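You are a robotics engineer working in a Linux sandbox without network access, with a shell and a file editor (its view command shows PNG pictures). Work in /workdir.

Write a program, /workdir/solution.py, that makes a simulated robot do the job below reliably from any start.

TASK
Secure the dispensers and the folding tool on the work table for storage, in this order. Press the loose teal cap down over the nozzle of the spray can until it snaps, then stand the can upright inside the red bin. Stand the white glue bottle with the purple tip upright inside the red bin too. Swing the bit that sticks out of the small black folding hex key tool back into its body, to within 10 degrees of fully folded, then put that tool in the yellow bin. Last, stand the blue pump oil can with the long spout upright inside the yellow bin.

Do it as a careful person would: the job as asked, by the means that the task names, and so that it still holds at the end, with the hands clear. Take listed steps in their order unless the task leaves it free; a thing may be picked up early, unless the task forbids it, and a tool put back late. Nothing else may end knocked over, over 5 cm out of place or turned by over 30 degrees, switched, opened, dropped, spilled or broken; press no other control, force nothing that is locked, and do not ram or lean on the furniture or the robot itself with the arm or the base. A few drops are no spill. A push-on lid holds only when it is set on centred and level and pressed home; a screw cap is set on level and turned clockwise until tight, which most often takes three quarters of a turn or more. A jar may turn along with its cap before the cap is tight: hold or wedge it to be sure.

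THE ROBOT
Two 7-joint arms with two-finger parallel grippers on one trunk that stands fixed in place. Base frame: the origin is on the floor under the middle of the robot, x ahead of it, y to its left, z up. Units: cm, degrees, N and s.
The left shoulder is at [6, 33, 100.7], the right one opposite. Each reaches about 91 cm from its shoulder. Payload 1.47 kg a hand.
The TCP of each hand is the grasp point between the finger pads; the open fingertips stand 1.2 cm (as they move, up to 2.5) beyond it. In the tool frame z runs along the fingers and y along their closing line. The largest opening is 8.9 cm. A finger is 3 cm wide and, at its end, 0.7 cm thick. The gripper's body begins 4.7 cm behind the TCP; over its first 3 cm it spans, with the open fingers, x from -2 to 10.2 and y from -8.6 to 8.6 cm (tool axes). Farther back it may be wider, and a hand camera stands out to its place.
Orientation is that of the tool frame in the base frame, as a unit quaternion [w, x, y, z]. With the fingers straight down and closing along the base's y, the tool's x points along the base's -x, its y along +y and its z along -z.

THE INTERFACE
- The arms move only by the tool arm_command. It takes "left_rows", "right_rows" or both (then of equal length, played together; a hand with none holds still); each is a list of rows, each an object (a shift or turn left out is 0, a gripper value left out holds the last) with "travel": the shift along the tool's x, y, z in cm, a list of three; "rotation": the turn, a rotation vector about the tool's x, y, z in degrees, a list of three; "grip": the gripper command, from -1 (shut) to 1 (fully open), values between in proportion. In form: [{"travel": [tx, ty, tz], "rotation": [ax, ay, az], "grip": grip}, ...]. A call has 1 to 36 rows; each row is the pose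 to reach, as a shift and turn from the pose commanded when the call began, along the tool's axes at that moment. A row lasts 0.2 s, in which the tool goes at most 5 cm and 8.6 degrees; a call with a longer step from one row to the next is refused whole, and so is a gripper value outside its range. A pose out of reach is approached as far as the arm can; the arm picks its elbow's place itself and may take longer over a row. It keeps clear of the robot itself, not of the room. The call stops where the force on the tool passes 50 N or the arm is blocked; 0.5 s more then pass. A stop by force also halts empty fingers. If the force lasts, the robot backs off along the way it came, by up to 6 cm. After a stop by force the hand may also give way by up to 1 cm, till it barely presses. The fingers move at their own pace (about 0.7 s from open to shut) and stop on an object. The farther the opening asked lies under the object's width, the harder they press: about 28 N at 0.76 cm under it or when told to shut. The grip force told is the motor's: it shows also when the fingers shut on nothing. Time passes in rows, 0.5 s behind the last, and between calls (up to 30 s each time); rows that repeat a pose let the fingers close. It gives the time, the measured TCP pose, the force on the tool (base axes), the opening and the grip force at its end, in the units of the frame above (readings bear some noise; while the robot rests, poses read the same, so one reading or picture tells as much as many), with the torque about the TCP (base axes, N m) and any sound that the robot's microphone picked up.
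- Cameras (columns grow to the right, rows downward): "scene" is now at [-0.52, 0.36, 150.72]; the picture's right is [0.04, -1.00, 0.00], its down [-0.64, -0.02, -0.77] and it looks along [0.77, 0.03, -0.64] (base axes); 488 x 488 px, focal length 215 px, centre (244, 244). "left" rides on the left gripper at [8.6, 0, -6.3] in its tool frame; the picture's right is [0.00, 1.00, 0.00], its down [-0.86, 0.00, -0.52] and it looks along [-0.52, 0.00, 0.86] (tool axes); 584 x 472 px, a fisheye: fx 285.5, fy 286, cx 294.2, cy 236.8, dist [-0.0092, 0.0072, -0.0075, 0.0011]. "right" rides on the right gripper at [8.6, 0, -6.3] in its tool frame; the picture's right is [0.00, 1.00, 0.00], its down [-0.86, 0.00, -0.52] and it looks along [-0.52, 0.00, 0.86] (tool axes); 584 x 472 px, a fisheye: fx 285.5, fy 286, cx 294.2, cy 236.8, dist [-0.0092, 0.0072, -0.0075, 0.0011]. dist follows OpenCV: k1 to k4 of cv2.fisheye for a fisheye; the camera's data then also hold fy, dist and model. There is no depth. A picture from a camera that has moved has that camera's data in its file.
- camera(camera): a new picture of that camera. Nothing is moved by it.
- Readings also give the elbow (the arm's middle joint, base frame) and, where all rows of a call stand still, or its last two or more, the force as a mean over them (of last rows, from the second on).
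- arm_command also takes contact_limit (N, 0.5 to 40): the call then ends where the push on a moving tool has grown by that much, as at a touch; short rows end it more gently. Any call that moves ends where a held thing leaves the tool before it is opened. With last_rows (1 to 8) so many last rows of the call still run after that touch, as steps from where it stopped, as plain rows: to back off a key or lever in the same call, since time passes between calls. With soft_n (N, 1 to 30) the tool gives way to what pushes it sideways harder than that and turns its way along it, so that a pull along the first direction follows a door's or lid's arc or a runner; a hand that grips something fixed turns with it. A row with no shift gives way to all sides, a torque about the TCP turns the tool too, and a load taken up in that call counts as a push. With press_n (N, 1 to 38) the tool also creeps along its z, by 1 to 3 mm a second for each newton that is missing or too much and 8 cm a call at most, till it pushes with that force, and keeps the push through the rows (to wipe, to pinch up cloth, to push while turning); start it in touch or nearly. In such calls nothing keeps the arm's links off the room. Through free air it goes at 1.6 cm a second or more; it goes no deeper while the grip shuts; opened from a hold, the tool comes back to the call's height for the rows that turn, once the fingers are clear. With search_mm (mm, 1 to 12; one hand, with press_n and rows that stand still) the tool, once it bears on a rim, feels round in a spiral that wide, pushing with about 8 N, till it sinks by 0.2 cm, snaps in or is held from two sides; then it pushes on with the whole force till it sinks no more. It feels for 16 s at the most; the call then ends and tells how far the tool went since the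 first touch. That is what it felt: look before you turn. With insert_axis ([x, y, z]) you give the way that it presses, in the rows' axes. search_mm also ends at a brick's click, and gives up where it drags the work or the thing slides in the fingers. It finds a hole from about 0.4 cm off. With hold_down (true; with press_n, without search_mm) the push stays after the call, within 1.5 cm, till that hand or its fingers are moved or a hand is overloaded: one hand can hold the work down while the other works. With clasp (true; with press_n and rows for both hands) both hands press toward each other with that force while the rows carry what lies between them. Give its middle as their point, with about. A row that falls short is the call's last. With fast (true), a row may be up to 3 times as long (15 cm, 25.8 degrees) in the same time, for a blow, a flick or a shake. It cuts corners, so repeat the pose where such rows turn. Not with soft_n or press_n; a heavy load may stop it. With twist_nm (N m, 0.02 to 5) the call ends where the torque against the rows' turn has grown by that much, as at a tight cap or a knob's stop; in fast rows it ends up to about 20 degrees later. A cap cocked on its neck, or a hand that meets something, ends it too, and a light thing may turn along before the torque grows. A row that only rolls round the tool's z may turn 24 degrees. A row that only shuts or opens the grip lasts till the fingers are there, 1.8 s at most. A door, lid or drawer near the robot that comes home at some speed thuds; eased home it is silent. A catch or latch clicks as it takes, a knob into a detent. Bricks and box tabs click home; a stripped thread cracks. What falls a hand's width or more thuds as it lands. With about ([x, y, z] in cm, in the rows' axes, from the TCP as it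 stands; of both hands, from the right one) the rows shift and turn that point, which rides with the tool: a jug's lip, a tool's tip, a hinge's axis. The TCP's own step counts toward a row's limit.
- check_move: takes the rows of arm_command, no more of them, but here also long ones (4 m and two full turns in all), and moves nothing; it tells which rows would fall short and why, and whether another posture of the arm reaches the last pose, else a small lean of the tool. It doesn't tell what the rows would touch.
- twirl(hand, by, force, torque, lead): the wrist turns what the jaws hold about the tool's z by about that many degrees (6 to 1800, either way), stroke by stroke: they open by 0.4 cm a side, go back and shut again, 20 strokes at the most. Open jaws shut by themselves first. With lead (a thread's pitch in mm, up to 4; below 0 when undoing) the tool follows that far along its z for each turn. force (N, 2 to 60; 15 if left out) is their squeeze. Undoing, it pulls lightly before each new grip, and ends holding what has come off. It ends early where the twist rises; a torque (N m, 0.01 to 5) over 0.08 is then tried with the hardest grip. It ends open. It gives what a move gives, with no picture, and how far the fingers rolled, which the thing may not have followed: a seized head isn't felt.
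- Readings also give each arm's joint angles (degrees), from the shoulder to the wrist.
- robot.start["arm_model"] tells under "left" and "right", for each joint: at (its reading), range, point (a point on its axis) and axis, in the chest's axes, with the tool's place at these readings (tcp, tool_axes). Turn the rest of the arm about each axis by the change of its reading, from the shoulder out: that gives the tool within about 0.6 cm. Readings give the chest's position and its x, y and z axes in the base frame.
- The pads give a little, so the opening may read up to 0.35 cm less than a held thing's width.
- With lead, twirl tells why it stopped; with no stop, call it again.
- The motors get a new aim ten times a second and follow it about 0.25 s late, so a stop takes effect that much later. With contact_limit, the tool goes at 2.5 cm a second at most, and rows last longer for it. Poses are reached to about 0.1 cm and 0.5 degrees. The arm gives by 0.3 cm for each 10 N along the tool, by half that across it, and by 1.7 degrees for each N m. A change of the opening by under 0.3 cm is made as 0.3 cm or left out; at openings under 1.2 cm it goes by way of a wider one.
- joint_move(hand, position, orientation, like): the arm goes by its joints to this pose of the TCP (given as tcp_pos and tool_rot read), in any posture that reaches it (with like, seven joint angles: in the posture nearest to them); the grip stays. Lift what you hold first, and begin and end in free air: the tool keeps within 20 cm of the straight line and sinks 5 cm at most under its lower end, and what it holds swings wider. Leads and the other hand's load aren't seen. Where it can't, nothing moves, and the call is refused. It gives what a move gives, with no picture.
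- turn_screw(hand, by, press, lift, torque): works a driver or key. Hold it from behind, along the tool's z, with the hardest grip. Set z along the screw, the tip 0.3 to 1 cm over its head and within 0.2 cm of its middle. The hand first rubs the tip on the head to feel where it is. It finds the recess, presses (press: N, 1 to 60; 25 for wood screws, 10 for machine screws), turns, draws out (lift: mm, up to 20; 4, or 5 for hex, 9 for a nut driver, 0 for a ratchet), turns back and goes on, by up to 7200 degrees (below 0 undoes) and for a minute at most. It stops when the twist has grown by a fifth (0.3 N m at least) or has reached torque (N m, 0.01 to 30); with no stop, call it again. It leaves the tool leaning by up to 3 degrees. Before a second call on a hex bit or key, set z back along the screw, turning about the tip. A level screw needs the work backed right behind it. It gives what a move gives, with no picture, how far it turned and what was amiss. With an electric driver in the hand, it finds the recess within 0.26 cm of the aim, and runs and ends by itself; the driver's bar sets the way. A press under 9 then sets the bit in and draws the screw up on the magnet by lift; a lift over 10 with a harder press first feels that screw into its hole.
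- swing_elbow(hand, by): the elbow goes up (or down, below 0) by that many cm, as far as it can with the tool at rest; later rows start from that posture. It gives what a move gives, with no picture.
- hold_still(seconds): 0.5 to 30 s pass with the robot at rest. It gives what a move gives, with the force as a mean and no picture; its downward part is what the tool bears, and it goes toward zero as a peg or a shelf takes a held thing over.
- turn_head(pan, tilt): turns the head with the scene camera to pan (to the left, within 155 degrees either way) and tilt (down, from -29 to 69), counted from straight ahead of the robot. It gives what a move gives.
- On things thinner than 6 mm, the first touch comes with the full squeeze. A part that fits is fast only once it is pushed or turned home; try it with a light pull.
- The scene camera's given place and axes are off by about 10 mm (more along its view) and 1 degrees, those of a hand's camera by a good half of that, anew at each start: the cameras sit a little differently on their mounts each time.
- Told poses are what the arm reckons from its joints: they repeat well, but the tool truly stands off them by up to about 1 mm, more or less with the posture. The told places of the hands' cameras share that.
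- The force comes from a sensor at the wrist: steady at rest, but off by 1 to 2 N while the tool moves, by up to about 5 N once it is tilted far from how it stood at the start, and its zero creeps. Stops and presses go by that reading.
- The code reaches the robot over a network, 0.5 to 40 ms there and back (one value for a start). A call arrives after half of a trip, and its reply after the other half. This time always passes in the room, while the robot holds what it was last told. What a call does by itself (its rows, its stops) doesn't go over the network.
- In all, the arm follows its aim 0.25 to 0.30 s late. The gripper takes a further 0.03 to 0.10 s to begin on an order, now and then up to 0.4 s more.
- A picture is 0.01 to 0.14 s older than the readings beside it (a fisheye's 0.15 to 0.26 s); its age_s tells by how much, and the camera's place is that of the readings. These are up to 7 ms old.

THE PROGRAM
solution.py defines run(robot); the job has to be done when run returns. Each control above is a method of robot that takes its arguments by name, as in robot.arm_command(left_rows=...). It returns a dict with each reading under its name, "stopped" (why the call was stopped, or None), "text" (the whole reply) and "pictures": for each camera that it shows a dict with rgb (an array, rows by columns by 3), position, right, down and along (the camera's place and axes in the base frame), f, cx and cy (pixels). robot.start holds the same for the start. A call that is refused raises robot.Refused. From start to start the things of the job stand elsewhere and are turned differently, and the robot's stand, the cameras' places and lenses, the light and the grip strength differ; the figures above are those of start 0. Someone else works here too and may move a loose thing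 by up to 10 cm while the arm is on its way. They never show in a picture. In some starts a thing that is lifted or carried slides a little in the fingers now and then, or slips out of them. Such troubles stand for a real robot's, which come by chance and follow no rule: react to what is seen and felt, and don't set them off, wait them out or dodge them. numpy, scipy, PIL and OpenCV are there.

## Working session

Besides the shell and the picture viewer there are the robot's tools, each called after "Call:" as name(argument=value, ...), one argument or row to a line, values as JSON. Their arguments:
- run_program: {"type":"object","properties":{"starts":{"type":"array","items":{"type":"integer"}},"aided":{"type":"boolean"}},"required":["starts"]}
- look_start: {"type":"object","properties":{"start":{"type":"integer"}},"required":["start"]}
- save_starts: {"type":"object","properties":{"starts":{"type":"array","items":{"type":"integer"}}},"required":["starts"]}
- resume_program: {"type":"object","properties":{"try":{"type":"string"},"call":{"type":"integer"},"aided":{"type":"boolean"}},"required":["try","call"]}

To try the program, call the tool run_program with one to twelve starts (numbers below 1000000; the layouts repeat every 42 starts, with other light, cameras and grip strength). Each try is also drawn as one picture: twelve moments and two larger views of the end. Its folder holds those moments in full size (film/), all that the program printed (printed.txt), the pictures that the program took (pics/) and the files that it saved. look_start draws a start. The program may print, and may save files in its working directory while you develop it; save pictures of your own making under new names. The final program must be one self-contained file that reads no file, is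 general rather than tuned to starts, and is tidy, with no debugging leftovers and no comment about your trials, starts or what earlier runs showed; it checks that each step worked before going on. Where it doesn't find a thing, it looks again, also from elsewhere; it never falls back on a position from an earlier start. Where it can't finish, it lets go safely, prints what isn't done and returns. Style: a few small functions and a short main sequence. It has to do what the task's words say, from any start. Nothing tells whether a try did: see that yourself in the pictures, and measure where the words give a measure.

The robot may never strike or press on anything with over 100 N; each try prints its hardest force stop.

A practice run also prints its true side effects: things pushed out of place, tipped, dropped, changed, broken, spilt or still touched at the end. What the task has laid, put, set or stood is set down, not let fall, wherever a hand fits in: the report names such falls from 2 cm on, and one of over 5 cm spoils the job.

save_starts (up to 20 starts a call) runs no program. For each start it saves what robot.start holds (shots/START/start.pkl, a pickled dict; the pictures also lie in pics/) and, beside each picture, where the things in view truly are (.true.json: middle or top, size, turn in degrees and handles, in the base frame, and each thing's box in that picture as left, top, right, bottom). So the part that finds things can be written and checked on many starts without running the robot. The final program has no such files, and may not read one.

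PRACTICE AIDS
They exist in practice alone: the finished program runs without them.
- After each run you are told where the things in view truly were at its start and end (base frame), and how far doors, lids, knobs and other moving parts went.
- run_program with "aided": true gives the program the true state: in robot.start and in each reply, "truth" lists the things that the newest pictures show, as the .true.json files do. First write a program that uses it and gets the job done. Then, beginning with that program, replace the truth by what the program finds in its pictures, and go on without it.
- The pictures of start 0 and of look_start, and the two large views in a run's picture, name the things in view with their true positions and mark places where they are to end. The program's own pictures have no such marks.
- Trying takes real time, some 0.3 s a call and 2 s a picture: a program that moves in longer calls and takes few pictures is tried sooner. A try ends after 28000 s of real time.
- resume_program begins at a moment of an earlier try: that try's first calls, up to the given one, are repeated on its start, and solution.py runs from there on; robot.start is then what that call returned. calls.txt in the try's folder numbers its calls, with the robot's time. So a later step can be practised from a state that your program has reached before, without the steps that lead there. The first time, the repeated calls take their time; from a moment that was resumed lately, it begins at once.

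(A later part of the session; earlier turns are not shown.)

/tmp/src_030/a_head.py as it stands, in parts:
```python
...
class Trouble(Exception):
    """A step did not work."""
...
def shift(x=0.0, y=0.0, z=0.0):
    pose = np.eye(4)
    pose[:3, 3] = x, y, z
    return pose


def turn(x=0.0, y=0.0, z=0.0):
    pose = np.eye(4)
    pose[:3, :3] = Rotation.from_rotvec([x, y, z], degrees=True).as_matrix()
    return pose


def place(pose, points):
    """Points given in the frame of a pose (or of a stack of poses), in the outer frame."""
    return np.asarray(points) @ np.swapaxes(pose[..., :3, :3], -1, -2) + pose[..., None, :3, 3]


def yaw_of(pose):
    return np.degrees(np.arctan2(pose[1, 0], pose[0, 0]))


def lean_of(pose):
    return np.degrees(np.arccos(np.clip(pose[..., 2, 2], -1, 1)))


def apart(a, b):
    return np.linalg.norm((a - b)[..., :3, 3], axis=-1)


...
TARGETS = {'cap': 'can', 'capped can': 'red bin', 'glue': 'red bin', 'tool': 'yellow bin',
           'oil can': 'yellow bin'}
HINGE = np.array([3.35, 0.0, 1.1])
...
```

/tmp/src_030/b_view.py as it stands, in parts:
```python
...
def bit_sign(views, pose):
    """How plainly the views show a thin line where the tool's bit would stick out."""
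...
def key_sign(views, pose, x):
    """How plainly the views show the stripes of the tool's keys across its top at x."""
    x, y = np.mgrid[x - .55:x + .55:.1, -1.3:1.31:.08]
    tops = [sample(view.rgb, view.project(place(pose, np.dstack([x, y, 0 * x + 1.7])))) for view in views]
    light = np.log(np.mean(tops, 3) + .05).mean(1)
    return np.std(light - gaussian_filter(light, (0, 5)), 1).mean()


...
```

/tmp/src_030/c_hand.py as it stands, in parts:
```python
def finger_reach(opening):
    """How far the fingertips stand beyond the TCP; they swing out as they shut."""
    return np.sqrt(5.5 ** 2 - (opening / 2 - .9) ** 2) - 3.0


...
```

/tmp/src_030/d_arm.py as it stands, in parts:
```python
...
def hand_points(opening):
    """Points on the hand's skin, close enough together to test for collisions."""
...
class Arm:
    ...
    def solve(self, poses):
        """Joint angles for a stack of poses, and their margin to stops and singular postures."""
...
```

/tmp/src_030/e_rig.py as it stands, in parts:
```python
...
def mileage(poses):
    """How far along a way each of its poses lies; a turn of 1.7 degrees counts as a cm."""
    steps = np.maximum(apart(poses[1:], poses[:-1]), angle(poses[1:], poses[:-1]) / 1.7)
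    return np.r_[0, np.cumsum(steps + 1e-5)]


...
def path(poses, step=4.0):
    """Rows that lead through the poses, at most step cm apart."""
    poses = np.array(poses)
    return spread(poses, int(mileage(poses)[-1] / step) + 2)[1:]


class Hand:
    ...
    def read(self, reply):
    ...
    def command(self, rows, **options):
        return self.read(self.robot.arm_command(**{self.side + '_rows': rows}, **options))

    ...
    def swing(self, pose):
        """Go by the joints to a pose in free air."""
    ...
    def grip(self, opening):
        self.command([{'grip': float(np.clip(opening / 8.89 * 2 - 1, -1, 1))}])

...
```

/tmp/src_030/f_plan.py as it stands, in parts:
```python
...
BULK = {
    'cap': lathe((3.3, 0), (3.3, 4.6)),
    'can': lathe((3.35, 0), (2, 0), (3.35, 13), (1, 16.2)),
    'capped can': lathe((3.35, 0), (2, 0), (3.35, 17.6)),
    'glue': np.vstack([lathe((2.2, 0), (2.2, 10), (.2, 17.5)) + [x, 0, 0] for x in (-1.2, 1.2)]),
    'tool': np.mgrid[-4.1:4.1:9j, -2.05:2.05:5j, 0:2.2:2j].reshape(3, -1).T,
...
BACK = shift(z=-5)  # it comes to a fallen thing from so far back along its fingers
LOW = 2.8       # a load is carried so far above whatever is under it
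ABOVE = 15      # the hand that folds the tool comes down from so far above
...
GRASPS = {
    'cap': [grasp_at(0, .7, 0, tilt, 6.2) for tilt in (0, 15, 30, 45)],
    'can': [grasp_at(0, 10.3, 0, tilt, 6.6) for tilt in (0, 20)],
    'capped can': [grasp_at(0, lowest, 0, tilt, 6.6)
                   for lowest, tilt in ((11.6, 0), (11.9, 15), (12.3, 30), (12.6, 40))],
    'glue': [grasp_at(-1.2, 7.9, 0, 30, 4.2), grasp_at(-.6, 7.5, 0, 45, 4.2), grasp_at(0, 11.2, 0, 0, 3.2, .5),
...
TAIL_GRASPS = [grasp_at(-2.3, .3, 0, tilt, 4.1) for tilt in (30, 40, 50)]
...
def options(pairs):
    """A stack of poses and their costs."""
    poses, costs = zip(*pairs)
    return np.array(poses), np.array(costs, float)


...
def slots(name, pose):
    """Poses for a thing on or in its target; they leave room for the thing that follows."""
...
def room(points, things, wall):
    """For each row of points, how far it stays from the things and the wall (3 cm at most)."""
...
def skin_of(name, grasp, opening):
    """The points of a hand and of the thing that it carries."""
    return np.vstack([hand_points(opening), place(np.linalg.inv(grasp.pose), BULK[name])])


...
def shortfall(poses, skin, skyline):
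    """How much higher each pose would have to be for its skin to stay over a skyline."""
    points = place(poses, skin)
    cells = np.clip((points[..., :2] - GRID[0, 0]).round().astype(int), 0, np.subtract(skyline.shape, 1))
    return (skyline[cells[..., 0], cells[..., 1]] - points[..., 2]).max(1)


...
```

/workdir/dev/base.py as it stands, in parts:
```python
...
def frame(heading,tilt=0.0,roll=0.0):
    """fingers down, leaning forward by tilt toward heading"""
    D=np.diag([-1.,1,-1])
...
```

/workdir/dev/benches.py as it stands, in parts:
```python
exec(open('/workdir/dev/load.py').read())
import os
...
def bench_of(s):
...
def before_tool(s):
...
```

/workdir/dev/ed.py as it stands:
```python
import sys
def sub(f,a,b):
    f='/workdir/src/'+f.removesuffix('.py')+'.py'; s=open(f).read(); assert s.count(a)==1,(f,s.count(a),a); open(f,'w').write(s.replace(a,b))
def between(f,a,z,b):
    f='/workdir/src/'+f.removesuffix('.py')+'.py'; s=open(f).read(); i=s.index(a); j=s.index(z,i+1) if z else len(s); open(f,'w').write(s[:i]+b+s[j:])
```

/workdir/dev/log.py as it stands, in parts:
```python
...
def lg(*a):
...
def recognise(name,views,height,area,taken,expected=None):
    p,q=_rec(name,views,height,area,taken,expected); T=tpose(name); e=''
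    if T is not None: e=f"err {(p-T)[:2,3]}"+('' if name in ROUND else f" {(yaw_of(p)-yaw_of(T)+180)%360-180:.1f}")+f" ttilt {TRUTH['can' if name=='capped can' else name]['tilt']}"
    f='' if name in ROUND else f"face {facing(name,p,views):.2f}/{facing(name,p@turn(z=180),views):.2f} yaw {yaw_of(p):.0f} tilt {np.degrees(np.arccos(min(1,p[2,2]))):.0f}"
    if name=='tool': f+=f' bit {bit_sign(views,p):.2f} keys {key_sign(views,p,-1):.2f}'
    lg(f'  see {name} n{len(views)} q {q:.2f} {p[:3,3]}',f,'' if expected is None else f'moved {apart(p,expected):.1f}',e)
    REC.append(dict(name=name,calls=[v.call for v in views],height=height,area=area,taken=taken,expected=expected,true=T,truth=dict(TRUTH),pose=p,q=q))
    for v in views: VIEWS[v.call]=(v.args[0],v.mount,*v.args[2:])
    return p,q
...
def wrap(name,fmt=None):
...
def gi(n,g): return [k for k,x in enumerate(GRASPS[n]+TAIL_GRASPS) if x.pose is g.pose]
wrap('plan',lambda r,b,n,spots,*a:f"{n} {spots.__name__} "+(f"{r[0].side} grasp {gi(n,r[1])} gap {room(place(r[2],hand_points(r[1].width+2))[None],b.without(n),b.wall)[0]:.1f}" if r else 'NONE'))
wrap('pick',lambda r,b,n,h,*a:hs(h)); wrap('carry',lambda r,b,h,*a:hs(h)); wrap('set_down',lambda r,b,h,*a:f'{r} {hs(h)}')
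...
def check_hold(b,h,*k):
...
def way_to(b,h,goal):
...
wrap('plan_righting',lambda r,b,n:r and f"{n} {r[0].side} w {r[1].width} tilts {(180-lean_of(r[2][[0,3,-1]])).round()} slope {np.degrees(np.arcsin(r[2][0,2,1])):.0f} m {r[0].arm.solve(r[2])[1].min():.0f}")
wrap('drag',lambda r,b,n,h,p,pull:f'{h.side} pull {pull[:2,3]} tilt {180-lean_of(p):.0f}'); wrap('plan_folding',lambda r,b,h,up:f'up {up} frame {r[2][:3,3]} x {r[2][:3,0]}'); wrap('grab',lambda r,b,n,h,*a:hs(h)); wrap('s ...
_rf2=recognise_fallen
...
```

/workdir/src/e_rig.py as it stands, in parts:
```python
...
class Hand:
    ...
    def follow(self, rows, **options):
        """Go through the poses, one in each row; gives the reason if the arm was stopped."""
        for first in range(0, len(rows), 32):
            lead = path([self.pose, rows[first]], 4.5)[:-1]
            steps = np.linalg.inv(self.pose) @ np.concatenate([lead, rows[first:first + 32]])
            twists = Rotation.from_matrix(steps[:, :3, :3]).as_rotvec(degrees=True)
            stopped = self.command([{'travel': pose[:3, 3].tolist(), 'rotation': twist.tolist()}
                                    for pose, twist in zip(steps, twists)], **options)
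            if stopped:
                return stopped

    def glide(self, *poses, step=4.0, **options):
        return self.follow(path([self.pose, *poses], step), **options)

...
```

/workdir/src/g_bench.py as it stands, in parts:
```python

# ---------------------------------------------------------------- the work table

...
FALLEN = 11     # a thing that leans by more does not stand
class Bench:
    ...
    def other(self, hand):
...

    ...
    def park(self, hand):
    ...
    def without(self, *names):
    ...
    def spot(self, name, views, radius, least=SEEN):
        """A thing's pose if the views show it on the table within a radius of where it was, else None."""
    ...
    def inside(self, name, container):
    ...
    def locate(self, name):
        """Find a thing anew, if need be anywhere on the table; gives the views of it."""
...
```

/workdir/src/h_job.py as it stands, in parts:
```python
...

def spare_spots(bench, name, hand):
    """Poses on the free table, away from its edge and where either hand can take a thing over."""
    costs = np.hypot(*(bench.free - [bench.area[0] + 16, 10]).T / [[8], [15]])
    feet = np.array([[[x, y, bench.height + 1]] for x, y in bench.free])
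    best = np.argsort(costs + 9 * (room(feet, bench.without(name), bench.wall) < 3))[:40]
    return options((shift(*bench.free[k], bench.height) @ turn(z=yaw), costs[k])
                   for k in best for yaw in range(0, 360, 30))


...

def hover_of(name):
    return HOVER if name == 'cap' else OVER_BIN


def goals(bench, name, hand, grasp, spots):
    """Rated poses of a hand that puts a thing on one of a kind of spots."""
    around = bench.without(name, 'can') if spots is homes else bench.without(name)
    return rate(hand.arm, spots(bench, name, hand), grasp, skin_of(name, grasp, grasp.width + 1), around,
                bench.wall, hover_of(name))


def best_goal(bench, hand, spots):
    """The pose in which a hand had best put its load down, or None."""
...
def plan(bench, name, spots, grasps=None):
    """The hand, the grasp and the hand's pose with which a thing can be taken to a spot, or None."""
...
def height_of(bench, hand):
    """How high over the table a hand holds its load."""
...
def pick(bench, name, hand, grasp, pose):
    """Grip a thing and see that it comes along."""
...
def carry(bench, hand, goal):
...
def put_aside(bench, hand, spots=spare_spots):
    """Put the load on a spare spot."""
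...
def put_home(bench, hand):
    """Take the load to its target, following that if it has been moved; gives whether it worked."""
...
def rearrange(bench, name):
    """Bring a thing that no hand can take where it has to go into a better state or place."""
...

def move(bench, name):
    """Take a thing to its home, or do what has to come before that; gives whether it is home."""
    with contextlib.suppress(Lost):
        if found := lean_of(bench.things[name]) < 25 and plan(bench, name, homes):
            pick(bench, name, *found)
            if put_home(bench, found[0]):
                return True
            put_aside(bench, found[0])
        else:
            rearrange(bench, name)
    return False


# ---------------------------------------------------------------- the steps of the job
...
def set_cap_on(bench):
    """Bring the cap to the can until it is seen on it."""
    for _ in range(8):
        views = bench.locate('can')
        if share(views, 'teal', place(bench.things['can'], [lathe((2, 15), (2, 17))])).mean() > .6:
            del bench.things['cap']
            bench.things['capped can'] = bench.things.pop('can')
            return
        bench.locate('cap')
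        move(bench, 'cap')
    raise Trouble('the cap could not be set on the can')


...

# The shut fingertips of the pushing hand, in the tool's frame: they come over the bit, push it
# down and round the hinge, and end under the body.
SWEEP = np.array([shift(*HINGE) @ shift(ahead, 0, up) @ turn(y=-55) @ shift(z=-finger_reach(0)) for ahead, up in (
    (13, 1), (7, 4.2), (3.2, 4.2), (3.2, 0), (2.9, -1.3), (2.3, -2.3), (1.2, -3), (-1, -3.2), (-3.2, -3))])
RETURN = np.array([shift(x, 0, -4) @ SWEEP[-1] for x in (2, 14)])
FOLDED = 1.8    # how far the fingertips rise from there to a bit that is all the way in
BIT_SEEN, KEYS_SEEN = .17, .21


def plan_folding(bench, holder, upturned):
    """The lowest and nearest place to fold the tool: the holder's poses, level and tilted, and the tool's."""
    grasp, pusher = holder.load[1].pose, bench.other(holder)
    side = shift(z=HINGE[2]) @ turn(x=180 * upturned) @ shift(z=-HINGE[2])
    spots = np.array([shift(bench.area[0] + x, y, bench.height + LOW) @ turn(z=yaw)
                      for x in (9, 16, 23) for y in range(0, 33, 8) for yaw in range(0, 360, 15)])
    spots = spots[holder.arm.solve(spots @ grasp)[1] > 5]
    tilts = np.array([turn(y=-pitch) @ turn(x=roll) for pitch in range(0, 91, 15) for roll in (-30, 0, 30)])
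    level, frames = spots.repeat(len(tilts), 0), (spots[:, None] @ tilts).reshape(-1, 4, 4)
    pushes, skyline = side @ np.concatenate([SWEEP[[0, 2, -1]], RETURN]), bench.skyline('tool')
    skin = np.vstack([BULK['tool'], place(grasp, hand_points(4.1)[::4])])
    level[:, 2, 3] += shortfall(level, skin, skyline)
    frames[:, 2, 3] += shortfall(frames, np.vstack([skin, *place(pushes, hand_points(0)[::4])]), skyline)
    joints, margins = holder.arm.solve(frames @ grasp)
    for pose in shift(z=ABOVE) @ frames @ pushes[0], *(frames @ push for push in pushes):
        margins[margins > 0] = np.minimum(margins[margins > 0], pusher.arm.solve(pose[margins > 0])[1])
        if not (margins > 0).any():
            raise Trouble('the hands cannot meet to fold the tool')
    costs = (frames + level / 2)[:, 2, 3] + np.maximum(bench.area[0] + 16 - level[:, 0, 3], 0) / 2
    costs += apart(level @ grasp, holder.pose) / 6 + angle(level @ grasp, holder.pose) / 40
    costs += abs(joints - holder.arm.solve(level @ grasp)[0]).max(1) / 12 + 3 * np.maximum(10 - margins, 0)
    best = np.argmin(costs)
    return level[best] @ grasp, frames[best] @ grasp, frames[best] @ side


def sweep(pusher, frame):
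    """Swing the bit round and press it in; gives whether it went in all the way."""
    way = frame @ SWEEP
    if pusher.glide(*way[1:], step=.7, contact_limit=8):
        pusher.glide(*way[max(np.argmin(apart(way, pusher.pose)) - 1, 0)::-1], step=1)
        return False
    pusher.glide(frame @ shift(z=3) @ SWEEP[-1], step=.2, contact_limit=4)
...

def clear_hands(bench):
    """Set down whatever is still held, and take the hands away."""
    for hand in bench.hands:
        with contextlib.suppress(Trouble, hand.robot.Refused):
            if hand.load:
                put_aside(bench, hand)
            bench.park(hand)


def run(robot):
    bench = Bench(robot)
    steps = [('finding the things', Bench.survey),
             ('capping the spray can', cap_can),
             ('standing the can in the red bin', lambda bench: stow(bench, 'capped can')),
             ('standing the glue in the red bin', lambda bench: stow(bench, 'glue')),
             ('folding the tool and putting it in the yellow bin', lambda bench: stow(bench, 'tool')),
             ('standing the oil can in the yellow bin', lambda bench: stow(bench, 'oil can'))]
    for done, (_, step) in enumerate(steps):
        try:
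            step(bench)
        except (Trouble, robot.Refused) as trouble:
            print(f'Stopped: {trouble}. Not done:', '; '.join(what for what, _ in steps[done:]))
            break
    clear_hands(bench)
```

```bash
cd /workdir; cat > /tmp/e1.py <<'E'
exec(open('/workdir/dev/ed.py').read())
between('e_rig','        for first in range(0, len(rows), 32):','    def glide(','''        for first in range(0, len(rows), 32):
            part = np.concatenate([path([self.pose, rows[first]], 4.5)[:-1], rows[first:first + 32]])
            steps = np.linalg.inv(self.pose) @ part
            twists = Rotation.from_matrix(steps[:, :3, :3]).as_rotvec(degrees=True)
            stopped = self.command([{'travel': pose[:3, 3].tolist(), 'rotation': twist.tolist()}
                                    for pose, twist in zip(steps, twists)], **options)
            if stopped or mileage(np.array([self.pose, part[-1]]))[-1] > 4:
                return stopped or 'out of reach'

''')
between('h_job','def spare_spots(','def hover_of(','''def spare_spots(bench, name, hand, grasp, yaws=range(0, 360, 30)):
    """Poses on the free table, away from its edge and where either hand can take a thing over."""
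    costs = np.hypot(*(bench.free - [bench.area[0] + 16, 10]).T / [[8], [15]])
    feet = np.array([[[x, y, bench.height + 1]] for x, y in bench.free])
    best = np.argsort(costs + 9 * (room(feet, bench.without(name), bench.wall) < 3))[:40]
    return options((shift(*bench.free[k], bench.height) @ turn(z=yaw), costs[k]) for k in best for yaw in yaws)


def homes(bench, name, hand, grasp):
    return slots(name, bench.things[TARGETS[name]])


''')
sub('h_job','spots(bench, name, hand), grasp, skin_of(name, grasp, grasp.width + 1), around,\n                bench.wall','spots(bench, name, hand, grasp), grasp, skin_of(name, grasp, grasp.width + 1),\n                around, bench.wall')
between('h_job','def move(bench, name):','# ------------------------------------','''def move(bench, name):
    """Take a thing to its home, or do what has to come before that; gives whether it is home."""
    if found := lean_of(bench.things[name]) < 25 and plan(bench, name, homes):
        pick(bench, name, *found)
        if put_home(bench, found[0]):
            return True
        put_aside(bench, found[0])
    else:
        rearrange(bench, name)
    return False


''')
sub('h_job',"        move(bench, 'cap')\n","        with contextlib.suppress(Lost):\n            move(bench, 'cap')\n")
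between('h_job','# The shut fingertips of the pushing hand','def clear_hands','''# The shut fingertips of the pushing hand, in the tool's frame: they come over the bit, push it
# down and round the hinge, and end under the body.
SWEEP = np.array([shift(*HINGE) @ shift(ahead, 0, up) @ turn(y=-55) @ shift(z=-finger_reach(0)) for ahead, up in (
    (13, 1), (7, 4.2), (3.2, 4.2), (3.2, 0), (2.9, -1.3), (2.3, -2.3), (1.2, -3), (-1, -3.2), (-3.2, -3))])
FOLDED = 1.8    # how far the fingertips rise from there to a bit that is all the way in
BIT_SEEN, KEYS_SEEN = .17, .21


def upper_side(upturned):
    """The tool's own frame in that of the tool as it lies."""
    return shift(z=HINGE[2]) @ turn(x=180 * upturned) @ shift(z=-HINGE[2])


def tipped_up(bench, holder, grasp, spots, upturned):
    """Over each spot, the lowest pose of the tool, nose up, in which it can be folded; and its cost."""
    pushes, pusher = upper_side(upturned) @ SWEEP[[0, 2, 5, -1]], bench.other(holder)
    skin = np.vstack([BULK['tool'], place(grasp.pose, hand_points(4.1)[::5]), *place(pushes, hand_points(0)[::5])])
    skyline, frames, costs = bench.skyline('tool') - LOW + 1, [], []
    for pitch in (0, 20, 40) if upturned else (45, 60, 75, 88):
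        poses = spots @ turn(y=-pitch)
        poses[:, 2, 3] += shortfall(poses, skin, skyline)
        margins = np.min([holder.arm.solve(poses @ grasp.pose)[1], pusher.arm.solve(poses @ pushes[-1])[1],
                          pusher.arm.solve(shift(z=ABOVE) @ poses @ pushes[0])[1]], 0)
        frames.append(poses)
        costs.append((poses[:, 2, 3] - bench.height + max(pitch - 70, 0) / 6) / 3 + np.maximum(10 - margins, 0))
    return np.array(frames)[np.argmin(costs, 0), range(len(spots))], np.min(costs, 0)


def folding_spots(bench, name, hand, grasp, upturned):
    """Spare spots on which the tool's hinge points toward the other hand, and it can be folded."""
    spots, costs = spare_spots(bench, name, hand, grasp, np.arange(-30, 31, 15) - 90 * hand.arm.sign)
    costs += tipped_up(bench, hand, TAIL_GRASPS[0] if upturned else grasp, spots, upturned)[1]
    return spots, np.where(costs < 25, costs, np.inf)


def sweep(pusher, frame):
    """Swing the bit round and press it in; gives whether it went in all the way."""
    way = frame @ SWEEP
    if pusher.glide(*way[1:], step=.7, contact_limit=8):
        pusher.glide(*way[max(np.argmin(apart(way, pusher.pose)) - 1, 0)::-1], step=1)
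        return False
    pusher.glide(frame @ shift(z=3) @ SWEEP[-1], step=.2, contact_limit=4)
    depth = apart(way[-1], pusher.pose)
    pusher.glide(way[-1], way[-1] @ BACK, way[0], step=2)
    return abs(depth - FOLDED) < .45


def fold(bench, holder, spot, upturned):
    """Tip the tool up over a spot and fold it with the other hand; gives whether the bit is felt to be in."""
    pusher, grasp = bench.other(holder), holder.load[1]
    tipped = tipped_up(bench, holder, grasp, spot[None] @ np.linalg.inv(grasp.pose), upturned)[0][0]
    ready = tipped @ upper_side(upturned) @ SWEEP[0]
    carry(bench, holder, shift(z=LOW) @ spot)
    pusher.grip(0)
    carry(bench, holder, tipped @ grasp.pose)
    stopped = pusher.swing(shift(z=ABOVE) @ ready) or pusher.glide(ready, step=2, contact_limit=8)
    folded = not stopped and sweep(pusher, tipped @ upper_side(upturned))
    pusher.glide(shift(z=ABOVE) @ ready)
    bench.park(pusher)
    check_hold(bench, holder)
    return folded


def fold_tool(bench, upturned):
    """Fold the tool and put it down, or do what has to come before that; gives whether it is folded."""
    flat, spots = lean_of(bench.things['tool']) < FALLEN, functools.partial(folding_spots, upturned=upturned)
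    if found := flat and plan(bench, 'tool', spots, TAIL_GRASPS if upturned else None):
        pick(bench, 'tool', *found)
        folded = fold(bench, found[0], best_goal(bench, found[0], spots), upturned)
        put_aside(bench, found[0])
        return folded
    if found := flat and upturned and plan(bench, 'tool', spots):
        pick(bench, 'tool', *found)
        put_aside(bench, found[0], spots)
    else:
        rearrange(bench, 'tool')
    return False


def is_home(bench, name):
    return bench.inside(name, TARGETS[name]) and lean_of(bench.things[name]) < FALLEN


def stow_tool(bench):
    """Fold the tool and set it down in its bin; it is folded anew after a fall, unless on its back."""
    folded = shaken = placed = False
    for _ in range(30):
        bench.locate('yellow bin')
        views, pose = bench.locate('tool'), bench.things['tool']
        upturned = key_sign(views, pose, -1) > KEYS_SEEN
        folded = folded and (upturned or not shaken) and bit_sign(views, pose) < BIT_SEEN
        if folded and placed and is_home(bench, 'tool'):
            return
        try:
            placed = folded and move(bench, 'tool')
            folded, shaken = folded or fold_tool(bench, upturned), False
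        except Lost:
            placed, shaken = False, True
    raise Trouble('the tool could not be folded and put in the yellow bin')


def stow(bench, name):
    """Set a thing down in its bin, and again until it is seen to stand there."""
    for _ in range(15):
        bench.locate(TARGETS[name])
        bench.locate(name)
        with contextlib.suppress(Lost):
            if move(bench, name) and bench.locate(name) and is_home(bench, name):
                return
    raise Trouble(f'the {name} could not be put in the {TARGETS[name]}')


''')
sub('h_job',"lambda bench: stow(bench, 'tool'))","stow_tool)")
E
python /tmp/e1.py; python - <<'E'
s=open('/workdir/dev/log.py').read()
s=s.replace('{spots.__name__}','{getattr(spots,"__name__","folding")}'.replace('"',"'"))
s=s.replace(""" depth {np.array(sum((getattr(h,'depths',[]) for h in b.hands),[]))}\"""",""" depth {DEPTH}\"""")
s=s.replace("""wrap('plan_folding',lambda r,b,h,up:f'up {up} frame {r[2][:3,3]} x {r[2][:3,0]}'); ""","")
s+='''DEPTH=[0]
_sw=sweep
def sweep(p,frame):
    lg(f'  sweep at {frame[:3,3]} pitch {np.degrees(np.arcsin(frame[2,0])):.0f} yaw {np.degrees(np.arctan2(-frame[0,1],frame[1,1])):.0f}'); g=p.glide; DEPTH[0]=None
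    def glide(*a,**k):
        r=g(*a,**k)
        if k.get('contact_limit')==4: DEPTH[0]=round(apart(frame@SWEEP[-1],p.pose),2)
        return r
    p.glide=glide
    try: return _sw(p,frame)
    finally: del p.glide
'''
s=s.replace("keys {key_sign(views,p,-1):.2f}'","keys {key_sign(views,p,-1):.2f} tbit {TRUTH.get(\"bit\",{}).get(\"now\")}'")
open('/workdir/dev/log.py','w').write(s)
E
cat > dev/t_fold.py <<'E'
exec(open('/workdir/dev/benches.py').read())
up=bool(int(sys.argv[1])); spots=functools.partial(folding_spots,upturned=up); G=TAIL_GRASPS if up else GRASPS['tool']
def H(b,h,p): return height_of(b,type('H',(),dict(pose=p,load=h.load)))
for s in map(int,sys.argv[2:]):
    b=before_tool(s)
    if not b: continue
    T=b.things; t=time.time(); p=plan(b,'tool',spots,G); t=time.time()-t
    if not p:
        print(s,'no plan',T['tool'][:2,3],round(yaw_of(T['tool'])),end=' -> '); sp=spots if up else spare_spots; h,g,pose=plan(b,'tool',sp); h.load='tool',g; h.pose=pose
        T['tool']=best_goal(b,h,sp)@np.linalg.inv(g.pose); p=plan(b,'tool',spots,G)
        print(T['tool'][:2,3],round(yaw_of(T['tool'])))
        if not p: continue
    h,g,pose=p; h.load='tool',g; h.pose=shift(z=LOW)@pose; o=b.other(h); spot=best_goal(b,h,spots)
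    F,c=tipped_up(b,h,g,spot[None]@np.linalg.inv(g.pose),up); F=F[0]; hold=F@g.pose; frame=F@upper_side(up)
    r0=way_to(b,h,shift(z=LOW)@spot); z0=max(H(b,h,p) for p in r0); m0=h.arm.solve(r0)[1].min(); h.pose=r0[-1]
    rows=way_to(b,h,hold); z=[H(b,h,p) for p in rows]; m1=h.arm.solve(rows)[1].min()
    h.pose=hold; end=best_goal(b,h,spare_spots); rows2=way_to(b,h,shift(z=LOW)@end); T['tool']=end@np.linalg.inv(g.pose); p2=plan(b,'tool',homes)
    print(f'{s:2d}',h.side[0],f"g{[k for k,x in enumerate(G) if x is g][0]} | rows {len(r0):2d} z {z0:2.0f} m {m0:2.0f} | at {F[0,3]-b.area[0]:2.0f},{F[1,3]:2.0f} low {z[-1]:2.0f} max {max(z):2.0f} pitch {np.degrees(np.arcsin(F[2,0])):2.0f} yaw {np.degrees(np.arctan2(-F[0,1],F[1,1])):4.0f} m {h.arm.solve(hold[None])[1][0]:2.0f} {o.arm.solve(frame@SWEEP)[1].min():2.0f} rows {len(rows):2d} m {m1:2.0f} | rows {len(rows2):2d} z {max(H(b,h,p) for p in rows2):2.0f} m {h.arm.solve(rows2)[1].min():2.0f} {t:.0f}s home {p2 and p2[0].side}",flush=True)
E
export OMP_NUM_THREADS=1; (python dev/t_fold.py 0 $(seq 0 13) > /tmp/f0.txt 2>&1 &) ; timeout 570 python dev/t_fold.py 0 $(seq 14 28) > /tmp/f1.txt 2>&1; sleep 5; cat /tmp/f0.txt /tmp/f1.txt
```

```text
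 0 l g5 | rows 23 z  7 m 30 | at 15, 9 low 12 max 15 pitch 75 yaw -105 m 15 23 rows 14 m -33 | rows 15 z 15 m 13 2s home left
 1 l g7 | rows 33 z 11 m  3 | at 15,12 low  6 max  6 pitch 75 yaw  -90 m 46 17 rows 14 m 31 | rows 14 z  4 m 36 6s home left
 2 l g7 | rows  7 z  4 m 24 | at 11,21 low  8 max 12 pitch 75 yaw  -90 m 54 -1 rows 14 m 41 | rows 14 z 12 m 40 5s home left
 3 l g0 | rows 13 z  3 m 31 | at 11,18 low 11 max 13 pitch 75 yaw -105 m 36  5 rows 14 m 36 | rows 14 z 12 m 37 11s home left
 4 l g5 | rows  8 z  4 m 31 | at  8,18 low  8 max 10 pitch 75 yaw  -90 m 43  5 rows 14 m 28 | rows 18 z 17 m 33 13s home left
 5 l g4 | rows  7 z  5 m 31 | at 11,18 low 13 max 13 pitch 60 yaw  -90 m 47 10 rows 12 m 30 | rows 12 z 16 m 42 4s home left
 6 r g7 | rows 13 z  3 m  7 | at 16,15 low 13 max 13 pitch 45 yaw  105 m 19 12 rows 10 m 16 | rows 10 z 12 m 15 8s home left
 7 l g7 | rows  3 z  3 m 41 | at 15,18 low 16 max 16 pitch 60 yaw -105 m 27 10 rows 12 m 27 | rows 14 z 13 m 21 3s home left
 8 l g7 | rows  3 z  3 m 29 | at 15,12 low  7 max 13 pitch 75 yaw -105 m 26 17 rows 15 m 24 | rows 16 z 13 m 24 4s home left
 9 l g7 | rows  5 z  4 m 39 | at 12,21 low  7 max  8 pitch 75 yaw  -90 m 49 -1 rows 14 m 30 | rows 19 z 14 m 21 5s home left
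10 l g6 | rows 35 z  9 m  2 | at 15,12 low  9 max 13 pitch 75 yaw -105 m 20 17 rows 15 m 19 | rows 15 z 13 m 19 4s home left
11 l g4 | rows 10 z  5 m 16 | at 13, 6 low 12 max 12 pitch 75 yaw  -90 m 29 29 rows 14 m 29 | rows 14 z 11 m 34 4s home left
12 l g7 | rows 24 z  6 m -8 | at 11,15 low  2 max 13 pitch 75 yaw  -75 m 35 11 rows 16 m 30 | rows 19 z 13 m 36 4s home left
14 l g7 | rows 25 z  6 m  5 | at 14,18 low  7 max  9 pitch 75 yaw -105 m 51  5 rows 14 m 38 | rows 14 z  9 m 36 4s home left
15 l g7 | rows 33 z 12 m  1 | at 11,18 low  7 max  8 pitch 75 yaw -105 m 60  5 rows 14 m 34 | rows 15 z  9 m 34 4s home left
16 l g7 | rows 34 z 13 m  4 | at 13,12 low  4 max  7 pitch 88 yaw  -75 m 22 13 rows 15 m 22 | rows 16 z  6 m 26 9s home left
17 l g7 | rows 38 z  6 m -6 | at 23,15 low  5 max 10 pitch 75 yaw  -60 m 11 11 rows 15 m 11 | rows 15 z  3 m 12 6s home left
18 l g7 | rows 30 z  6 m  2 | at 26, 9 low  5 max  8 pitch 75 yaw  -90 m 44 23 rows 14 m 31 | rows 15 z 13 m 34 12s home left
19 l g4 | rows 38 z  7 m 26 | at 15,18 low 13 max 13 pitch 75 yaw  -90 m 39  5 rows 14 m 24 | rows 14 z 11 m 24 5s home left
20 l g5 | rows 16 z  3 m 24 | at 16,18 low  8 max  9 pitch 75 yaw  -90 m 43  5 rows 14 m 31 | rows 14 z  8 m 33 4s home left
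21 l g7 | rows 24 z  3 m  5 | at 15,12 low  7 max 10 pitch 75 yaw -105 m 26 17 rows 14 m 25 | rows 15 z  9 m 31 4s home left
22 l g4 | rows 42 z 15 m 26 | at 15,12 low  9 max 12 pitch 75 yaw  -90 m 33 17 rows 14 m 33 | rows 14 z 11 m 34 3s home left
23 l g5 | rows 20 z  4 m 32 | at 11,12 low  8 max  9 pitch 75 yaw -105 m 50 17 rows 14 m 38 | rows 14 z  7 m 40 3s home left
24 l g7 | rows 36 z 15 m  6 | at 10,18 low  8 max 10 pitch 75 yaw  -90 m 51  5 rows 14 m 41 | rows 15 z 12 m 40 5s home left
25 l g0 | rows 13 z  3 m 28 | at  5,12 low  9 max 11 pitch 60 yaw  -90 m 33 17 rows 13 m 29 | rows 13 z 12 m 34 4s home left
26 l g6 | rows 28 z  6 m 11 | at 12,21 low 11 max 13 pitch 60 yaw -105 m 40  4 rows 12 m 28 | rows 12 z 13 m 37 2s home left
28 l g7 | rows 29 z 15 m  9 | at  7,21 low  7 max  8 pitch 75 yaw -105 m 47 -1 rows 14 m 25 | rows 14 z  8 m 23 4s home left
```

```bash
cd /workdir; grep -h 'from .* lean' runs/02[7-9]*/printed.txt | cut -c1-150; grep -n 'way tool\|hold tool\|thud\|see tool\|let_go tool\|plan_fold' runs/030_start21/log.txt | cut -c1-170 | tail -32
```

```text
tool from 18 lean 53 -> 1 [72.6, 15.5, 72.6] moved [-1. -0.] 174.6
tool from 9 lean 50 -> 1 [70.7, 3.0, 72.6] moved [-2. -8.] 175.4
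cap from 12 lean 59 -> 180 [80.8, 43.4, 73.8] moved [11. 28.] 
tool from 11 lean 51 -> 179 [64.7, 20.9, 72.6] moved [6. 8.] 177.9
tool from 12 lean 51 -> 179 [57.6, 7.9, 72.6] moved [-1. -4.] 140.7
tool from 11 lean 60 -> 90 [54.6, 15.4, 73.5] moved [-4.  3.] 143.9
cap from 18 lean 140 -> 0 [42.9, 21.1, 91.8] moved [-0.  0.] 
tool from 11 lean 53 -> 1 [57.2, 27.1, 72.6] moved [-1.  3.] 172.3
tool from 18 lean 98 -> 1 [62.7, 14.6, 72.6] moved [  4. -10.] 173.1
tool from 8 lean 51 -> 90 [54.4, 16.2, 73.5] moved [-3. -4.] 179.1
cap from 18 lean 47 -> 0 [58.0, 26.9, 73.8] moved [ 0. -0.] 
cap from 18 lean 37 -> 0 [60.0, 47.5, 73.8] moved [ 2. 24.] 
cap from 18 lean 122 -> 180 [57.1, 33.4, 73.8] moved [-4.  9.] 
tool from 18 lean 83 -> 90 [61.3, 7.0, 73.5] moved [-6. -8.] 180.0
cap from 8 lean 50 -> 90 [63.5, 28.5, 74.7] moved [-4. 14.] 
tool from 9 lean 54 -> 1 [60.9, 14.5, 72.6] moved [ 3. -4.] 179.6
tool from 11 lean 54 -> 179 [55.3, 11.6, 72.6] moved [-3. -7.] 180.0
tool from 12 lean 53 -> 179 [59.5, 23.4, 72.6] moved [2. 6.] 168.2
cap from 13 lean 55 -> 55 [57.7, 15.8, 88.1] moved [-0.  1.] 
tool from 11 lean 77 -> 179 [56.5, 23.4, 72.6] moved [-7. 12.] 176.4
tool from 18 lean 79 -> 90 [72.2, 10.3, 73.5] moved [-1. -1.] 168.6 call 70
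tool from 18 lean 40 -> 1 [55.7, 7.0, 72.6] moved [-2. -4.] 174.1 call 70
tool from 18 lean 85 -> 1 [58.4, 26.9, 72.6] moved [1. 7.] 178.6 call 70
tool from 9 lean 79 -> 1 [47.8, 27.5, 72.6] moved [-10.   4.] 172.1 call 96
tool from 10 lean 72 -> 179 [77.7, 14.7, 72.6] moved [11. -1.] 178.4 call 70
tool from 12 lean 85 -> 90 [57.6, 18.4, 75.6] moved [-0. -0.] 175.6 call 70
tool from 13 lean 85 -> 90 [71.6, 11.1, 73.5] moved [ 8. -5.] 175.9 call 70
7:[43 49s]   see tool n10 q 0.73 [69.38  9.41 71.61] face 0.81/0.15 yaw 108 tilt 0 bit 0.62 keys 0.05  err [0.18 0.11] -0.6 ttilt 1
77:[167 240s]   see tool n2 q 0.86 [69.38  9.39 71.61] face 0.85/0.21 yaw 108 tilt 0 bit 0.53 keys 0.10 moved 0.0 err [0.18 0.09] -1.5 ttilt 1
79:[172 249s]   see tool n1 q 0.64 [69.37  8.97 71.61] face 1.95/0.26 yaw 109 tilt 0 bit 1.48 keys 0.14 moved 0.4 err [ 0.17 -0.33] 0.2 ttilt 1
81:[174 255s]   hold tool l w 4.07 F [ 0.5 -0.7  0.2] z -0.0
82:[175 256s]   hold tool l w 4.07 F [-0.1 -0.6 -1.8] z 2.75
84:[175 256s] plan_folding up False frame [64.   16.   80.67] x [-0.   -0.26  0.97] (2s)
85:[175 256s]   way tool rows 26 high 0 top 4 x 17/25/9 m 8
86:[176 264s]   hold tool l w 4.07 F [ 0.   0.5 -1.6] z 2.88
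88:[176 264s]   way tool rows 17 high 10 top 17 x 11/13/9 m 9
89:[177 269s]   hold tool l w 4.07 F [-0.4 -0.5 -2. ] z 5.82
91:[186 298s]   hold tool l w 4.07 F [-0.4 -0.5 -2. ] z 5.82
93:[186 298s]   way tool rows 17 high 7 top 17 x 9/15/15 m 10
94:[187 301s]   !! arm_command stopped in row 6 (left hand): the held thing left the tool;  thud, thud
95:[187 301s]   hold tool l w 0.0 F [ 0.1 -0.1  0.2] z 5.56
96:[188 302s]   !! hold_still None thud
97:[188 302s]   let_go tool w 0.0 z 4.02 at [66.73 17.81]
101:[196 313s]   see tool n2 q 0.41 [52.17  2.93 71.61] face 0.04/0.07 yaw -112 tilt 0 bit 0.01 keys 0.01 moved 17.8 err [ -4.03 -22.97] 72.3 ttilt 179
102:[196 313s]   see tool on edge n2 q 0.52 [53.16 14.33 71.61] face 0.23/0.08 yaw -106 tilt 0  
104:[202 320s]   see tool n4 q 0.48 [91.01 16.62 71.61] face 0.06/0.08 yaw -137 tilt 0 bit 0.01 keys 0.03 moved 25.9 err [34.81 -9.28] 47.0 ttilt 179
105:[202 320s]   see tool on edge n4 q 0.52 [86.92 25.5  71.61] face 0.18/0.15 yaw -1 tilt 0  
107:[233 360s]   see tool n10 q 0.60 [84.09 55.33 71.61] face 0.07/0.06 yaw -13 tilt 0 bit 0.00 keys 0.03 moved 44.5 err [27.89 29.43] 170.9 ttilt 179
108:[233 360s]   see tool on edge n10 q 0.74 [98.4  42.43 71.61] face 0.08/0.02 yaw -83 tilt 0  
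110:[240 371s]   see tool n2 q 0.47 [98.64 43.1  71.61] face 0.04/0.06 yaw -87 tilt 0 bit 0.02 keys 0.01 moved 1.0 err [42.44 17.2 ] 97.1 ttilt 179
111:[240 371s]   see tool on edge n2 q 0.63 [88.62 43.68 71.61] face 0.31/0.28 yaw 179 tilt 0  
113:[246 377s]   see tool n4 q 0.48 [98.68 43.07 71.61] face 0.03/0.05 yaw -87 tilt 0 bit 0.01 keys 0.01 moved 1.0 err [42.48 17.17] 97.4 ttilt 179
114:[246 377s]   see tool on edge n4 q 0.57 [88.61 43.66 71.61] face 0.28/0.25 yaw 178 tilt 0  
```

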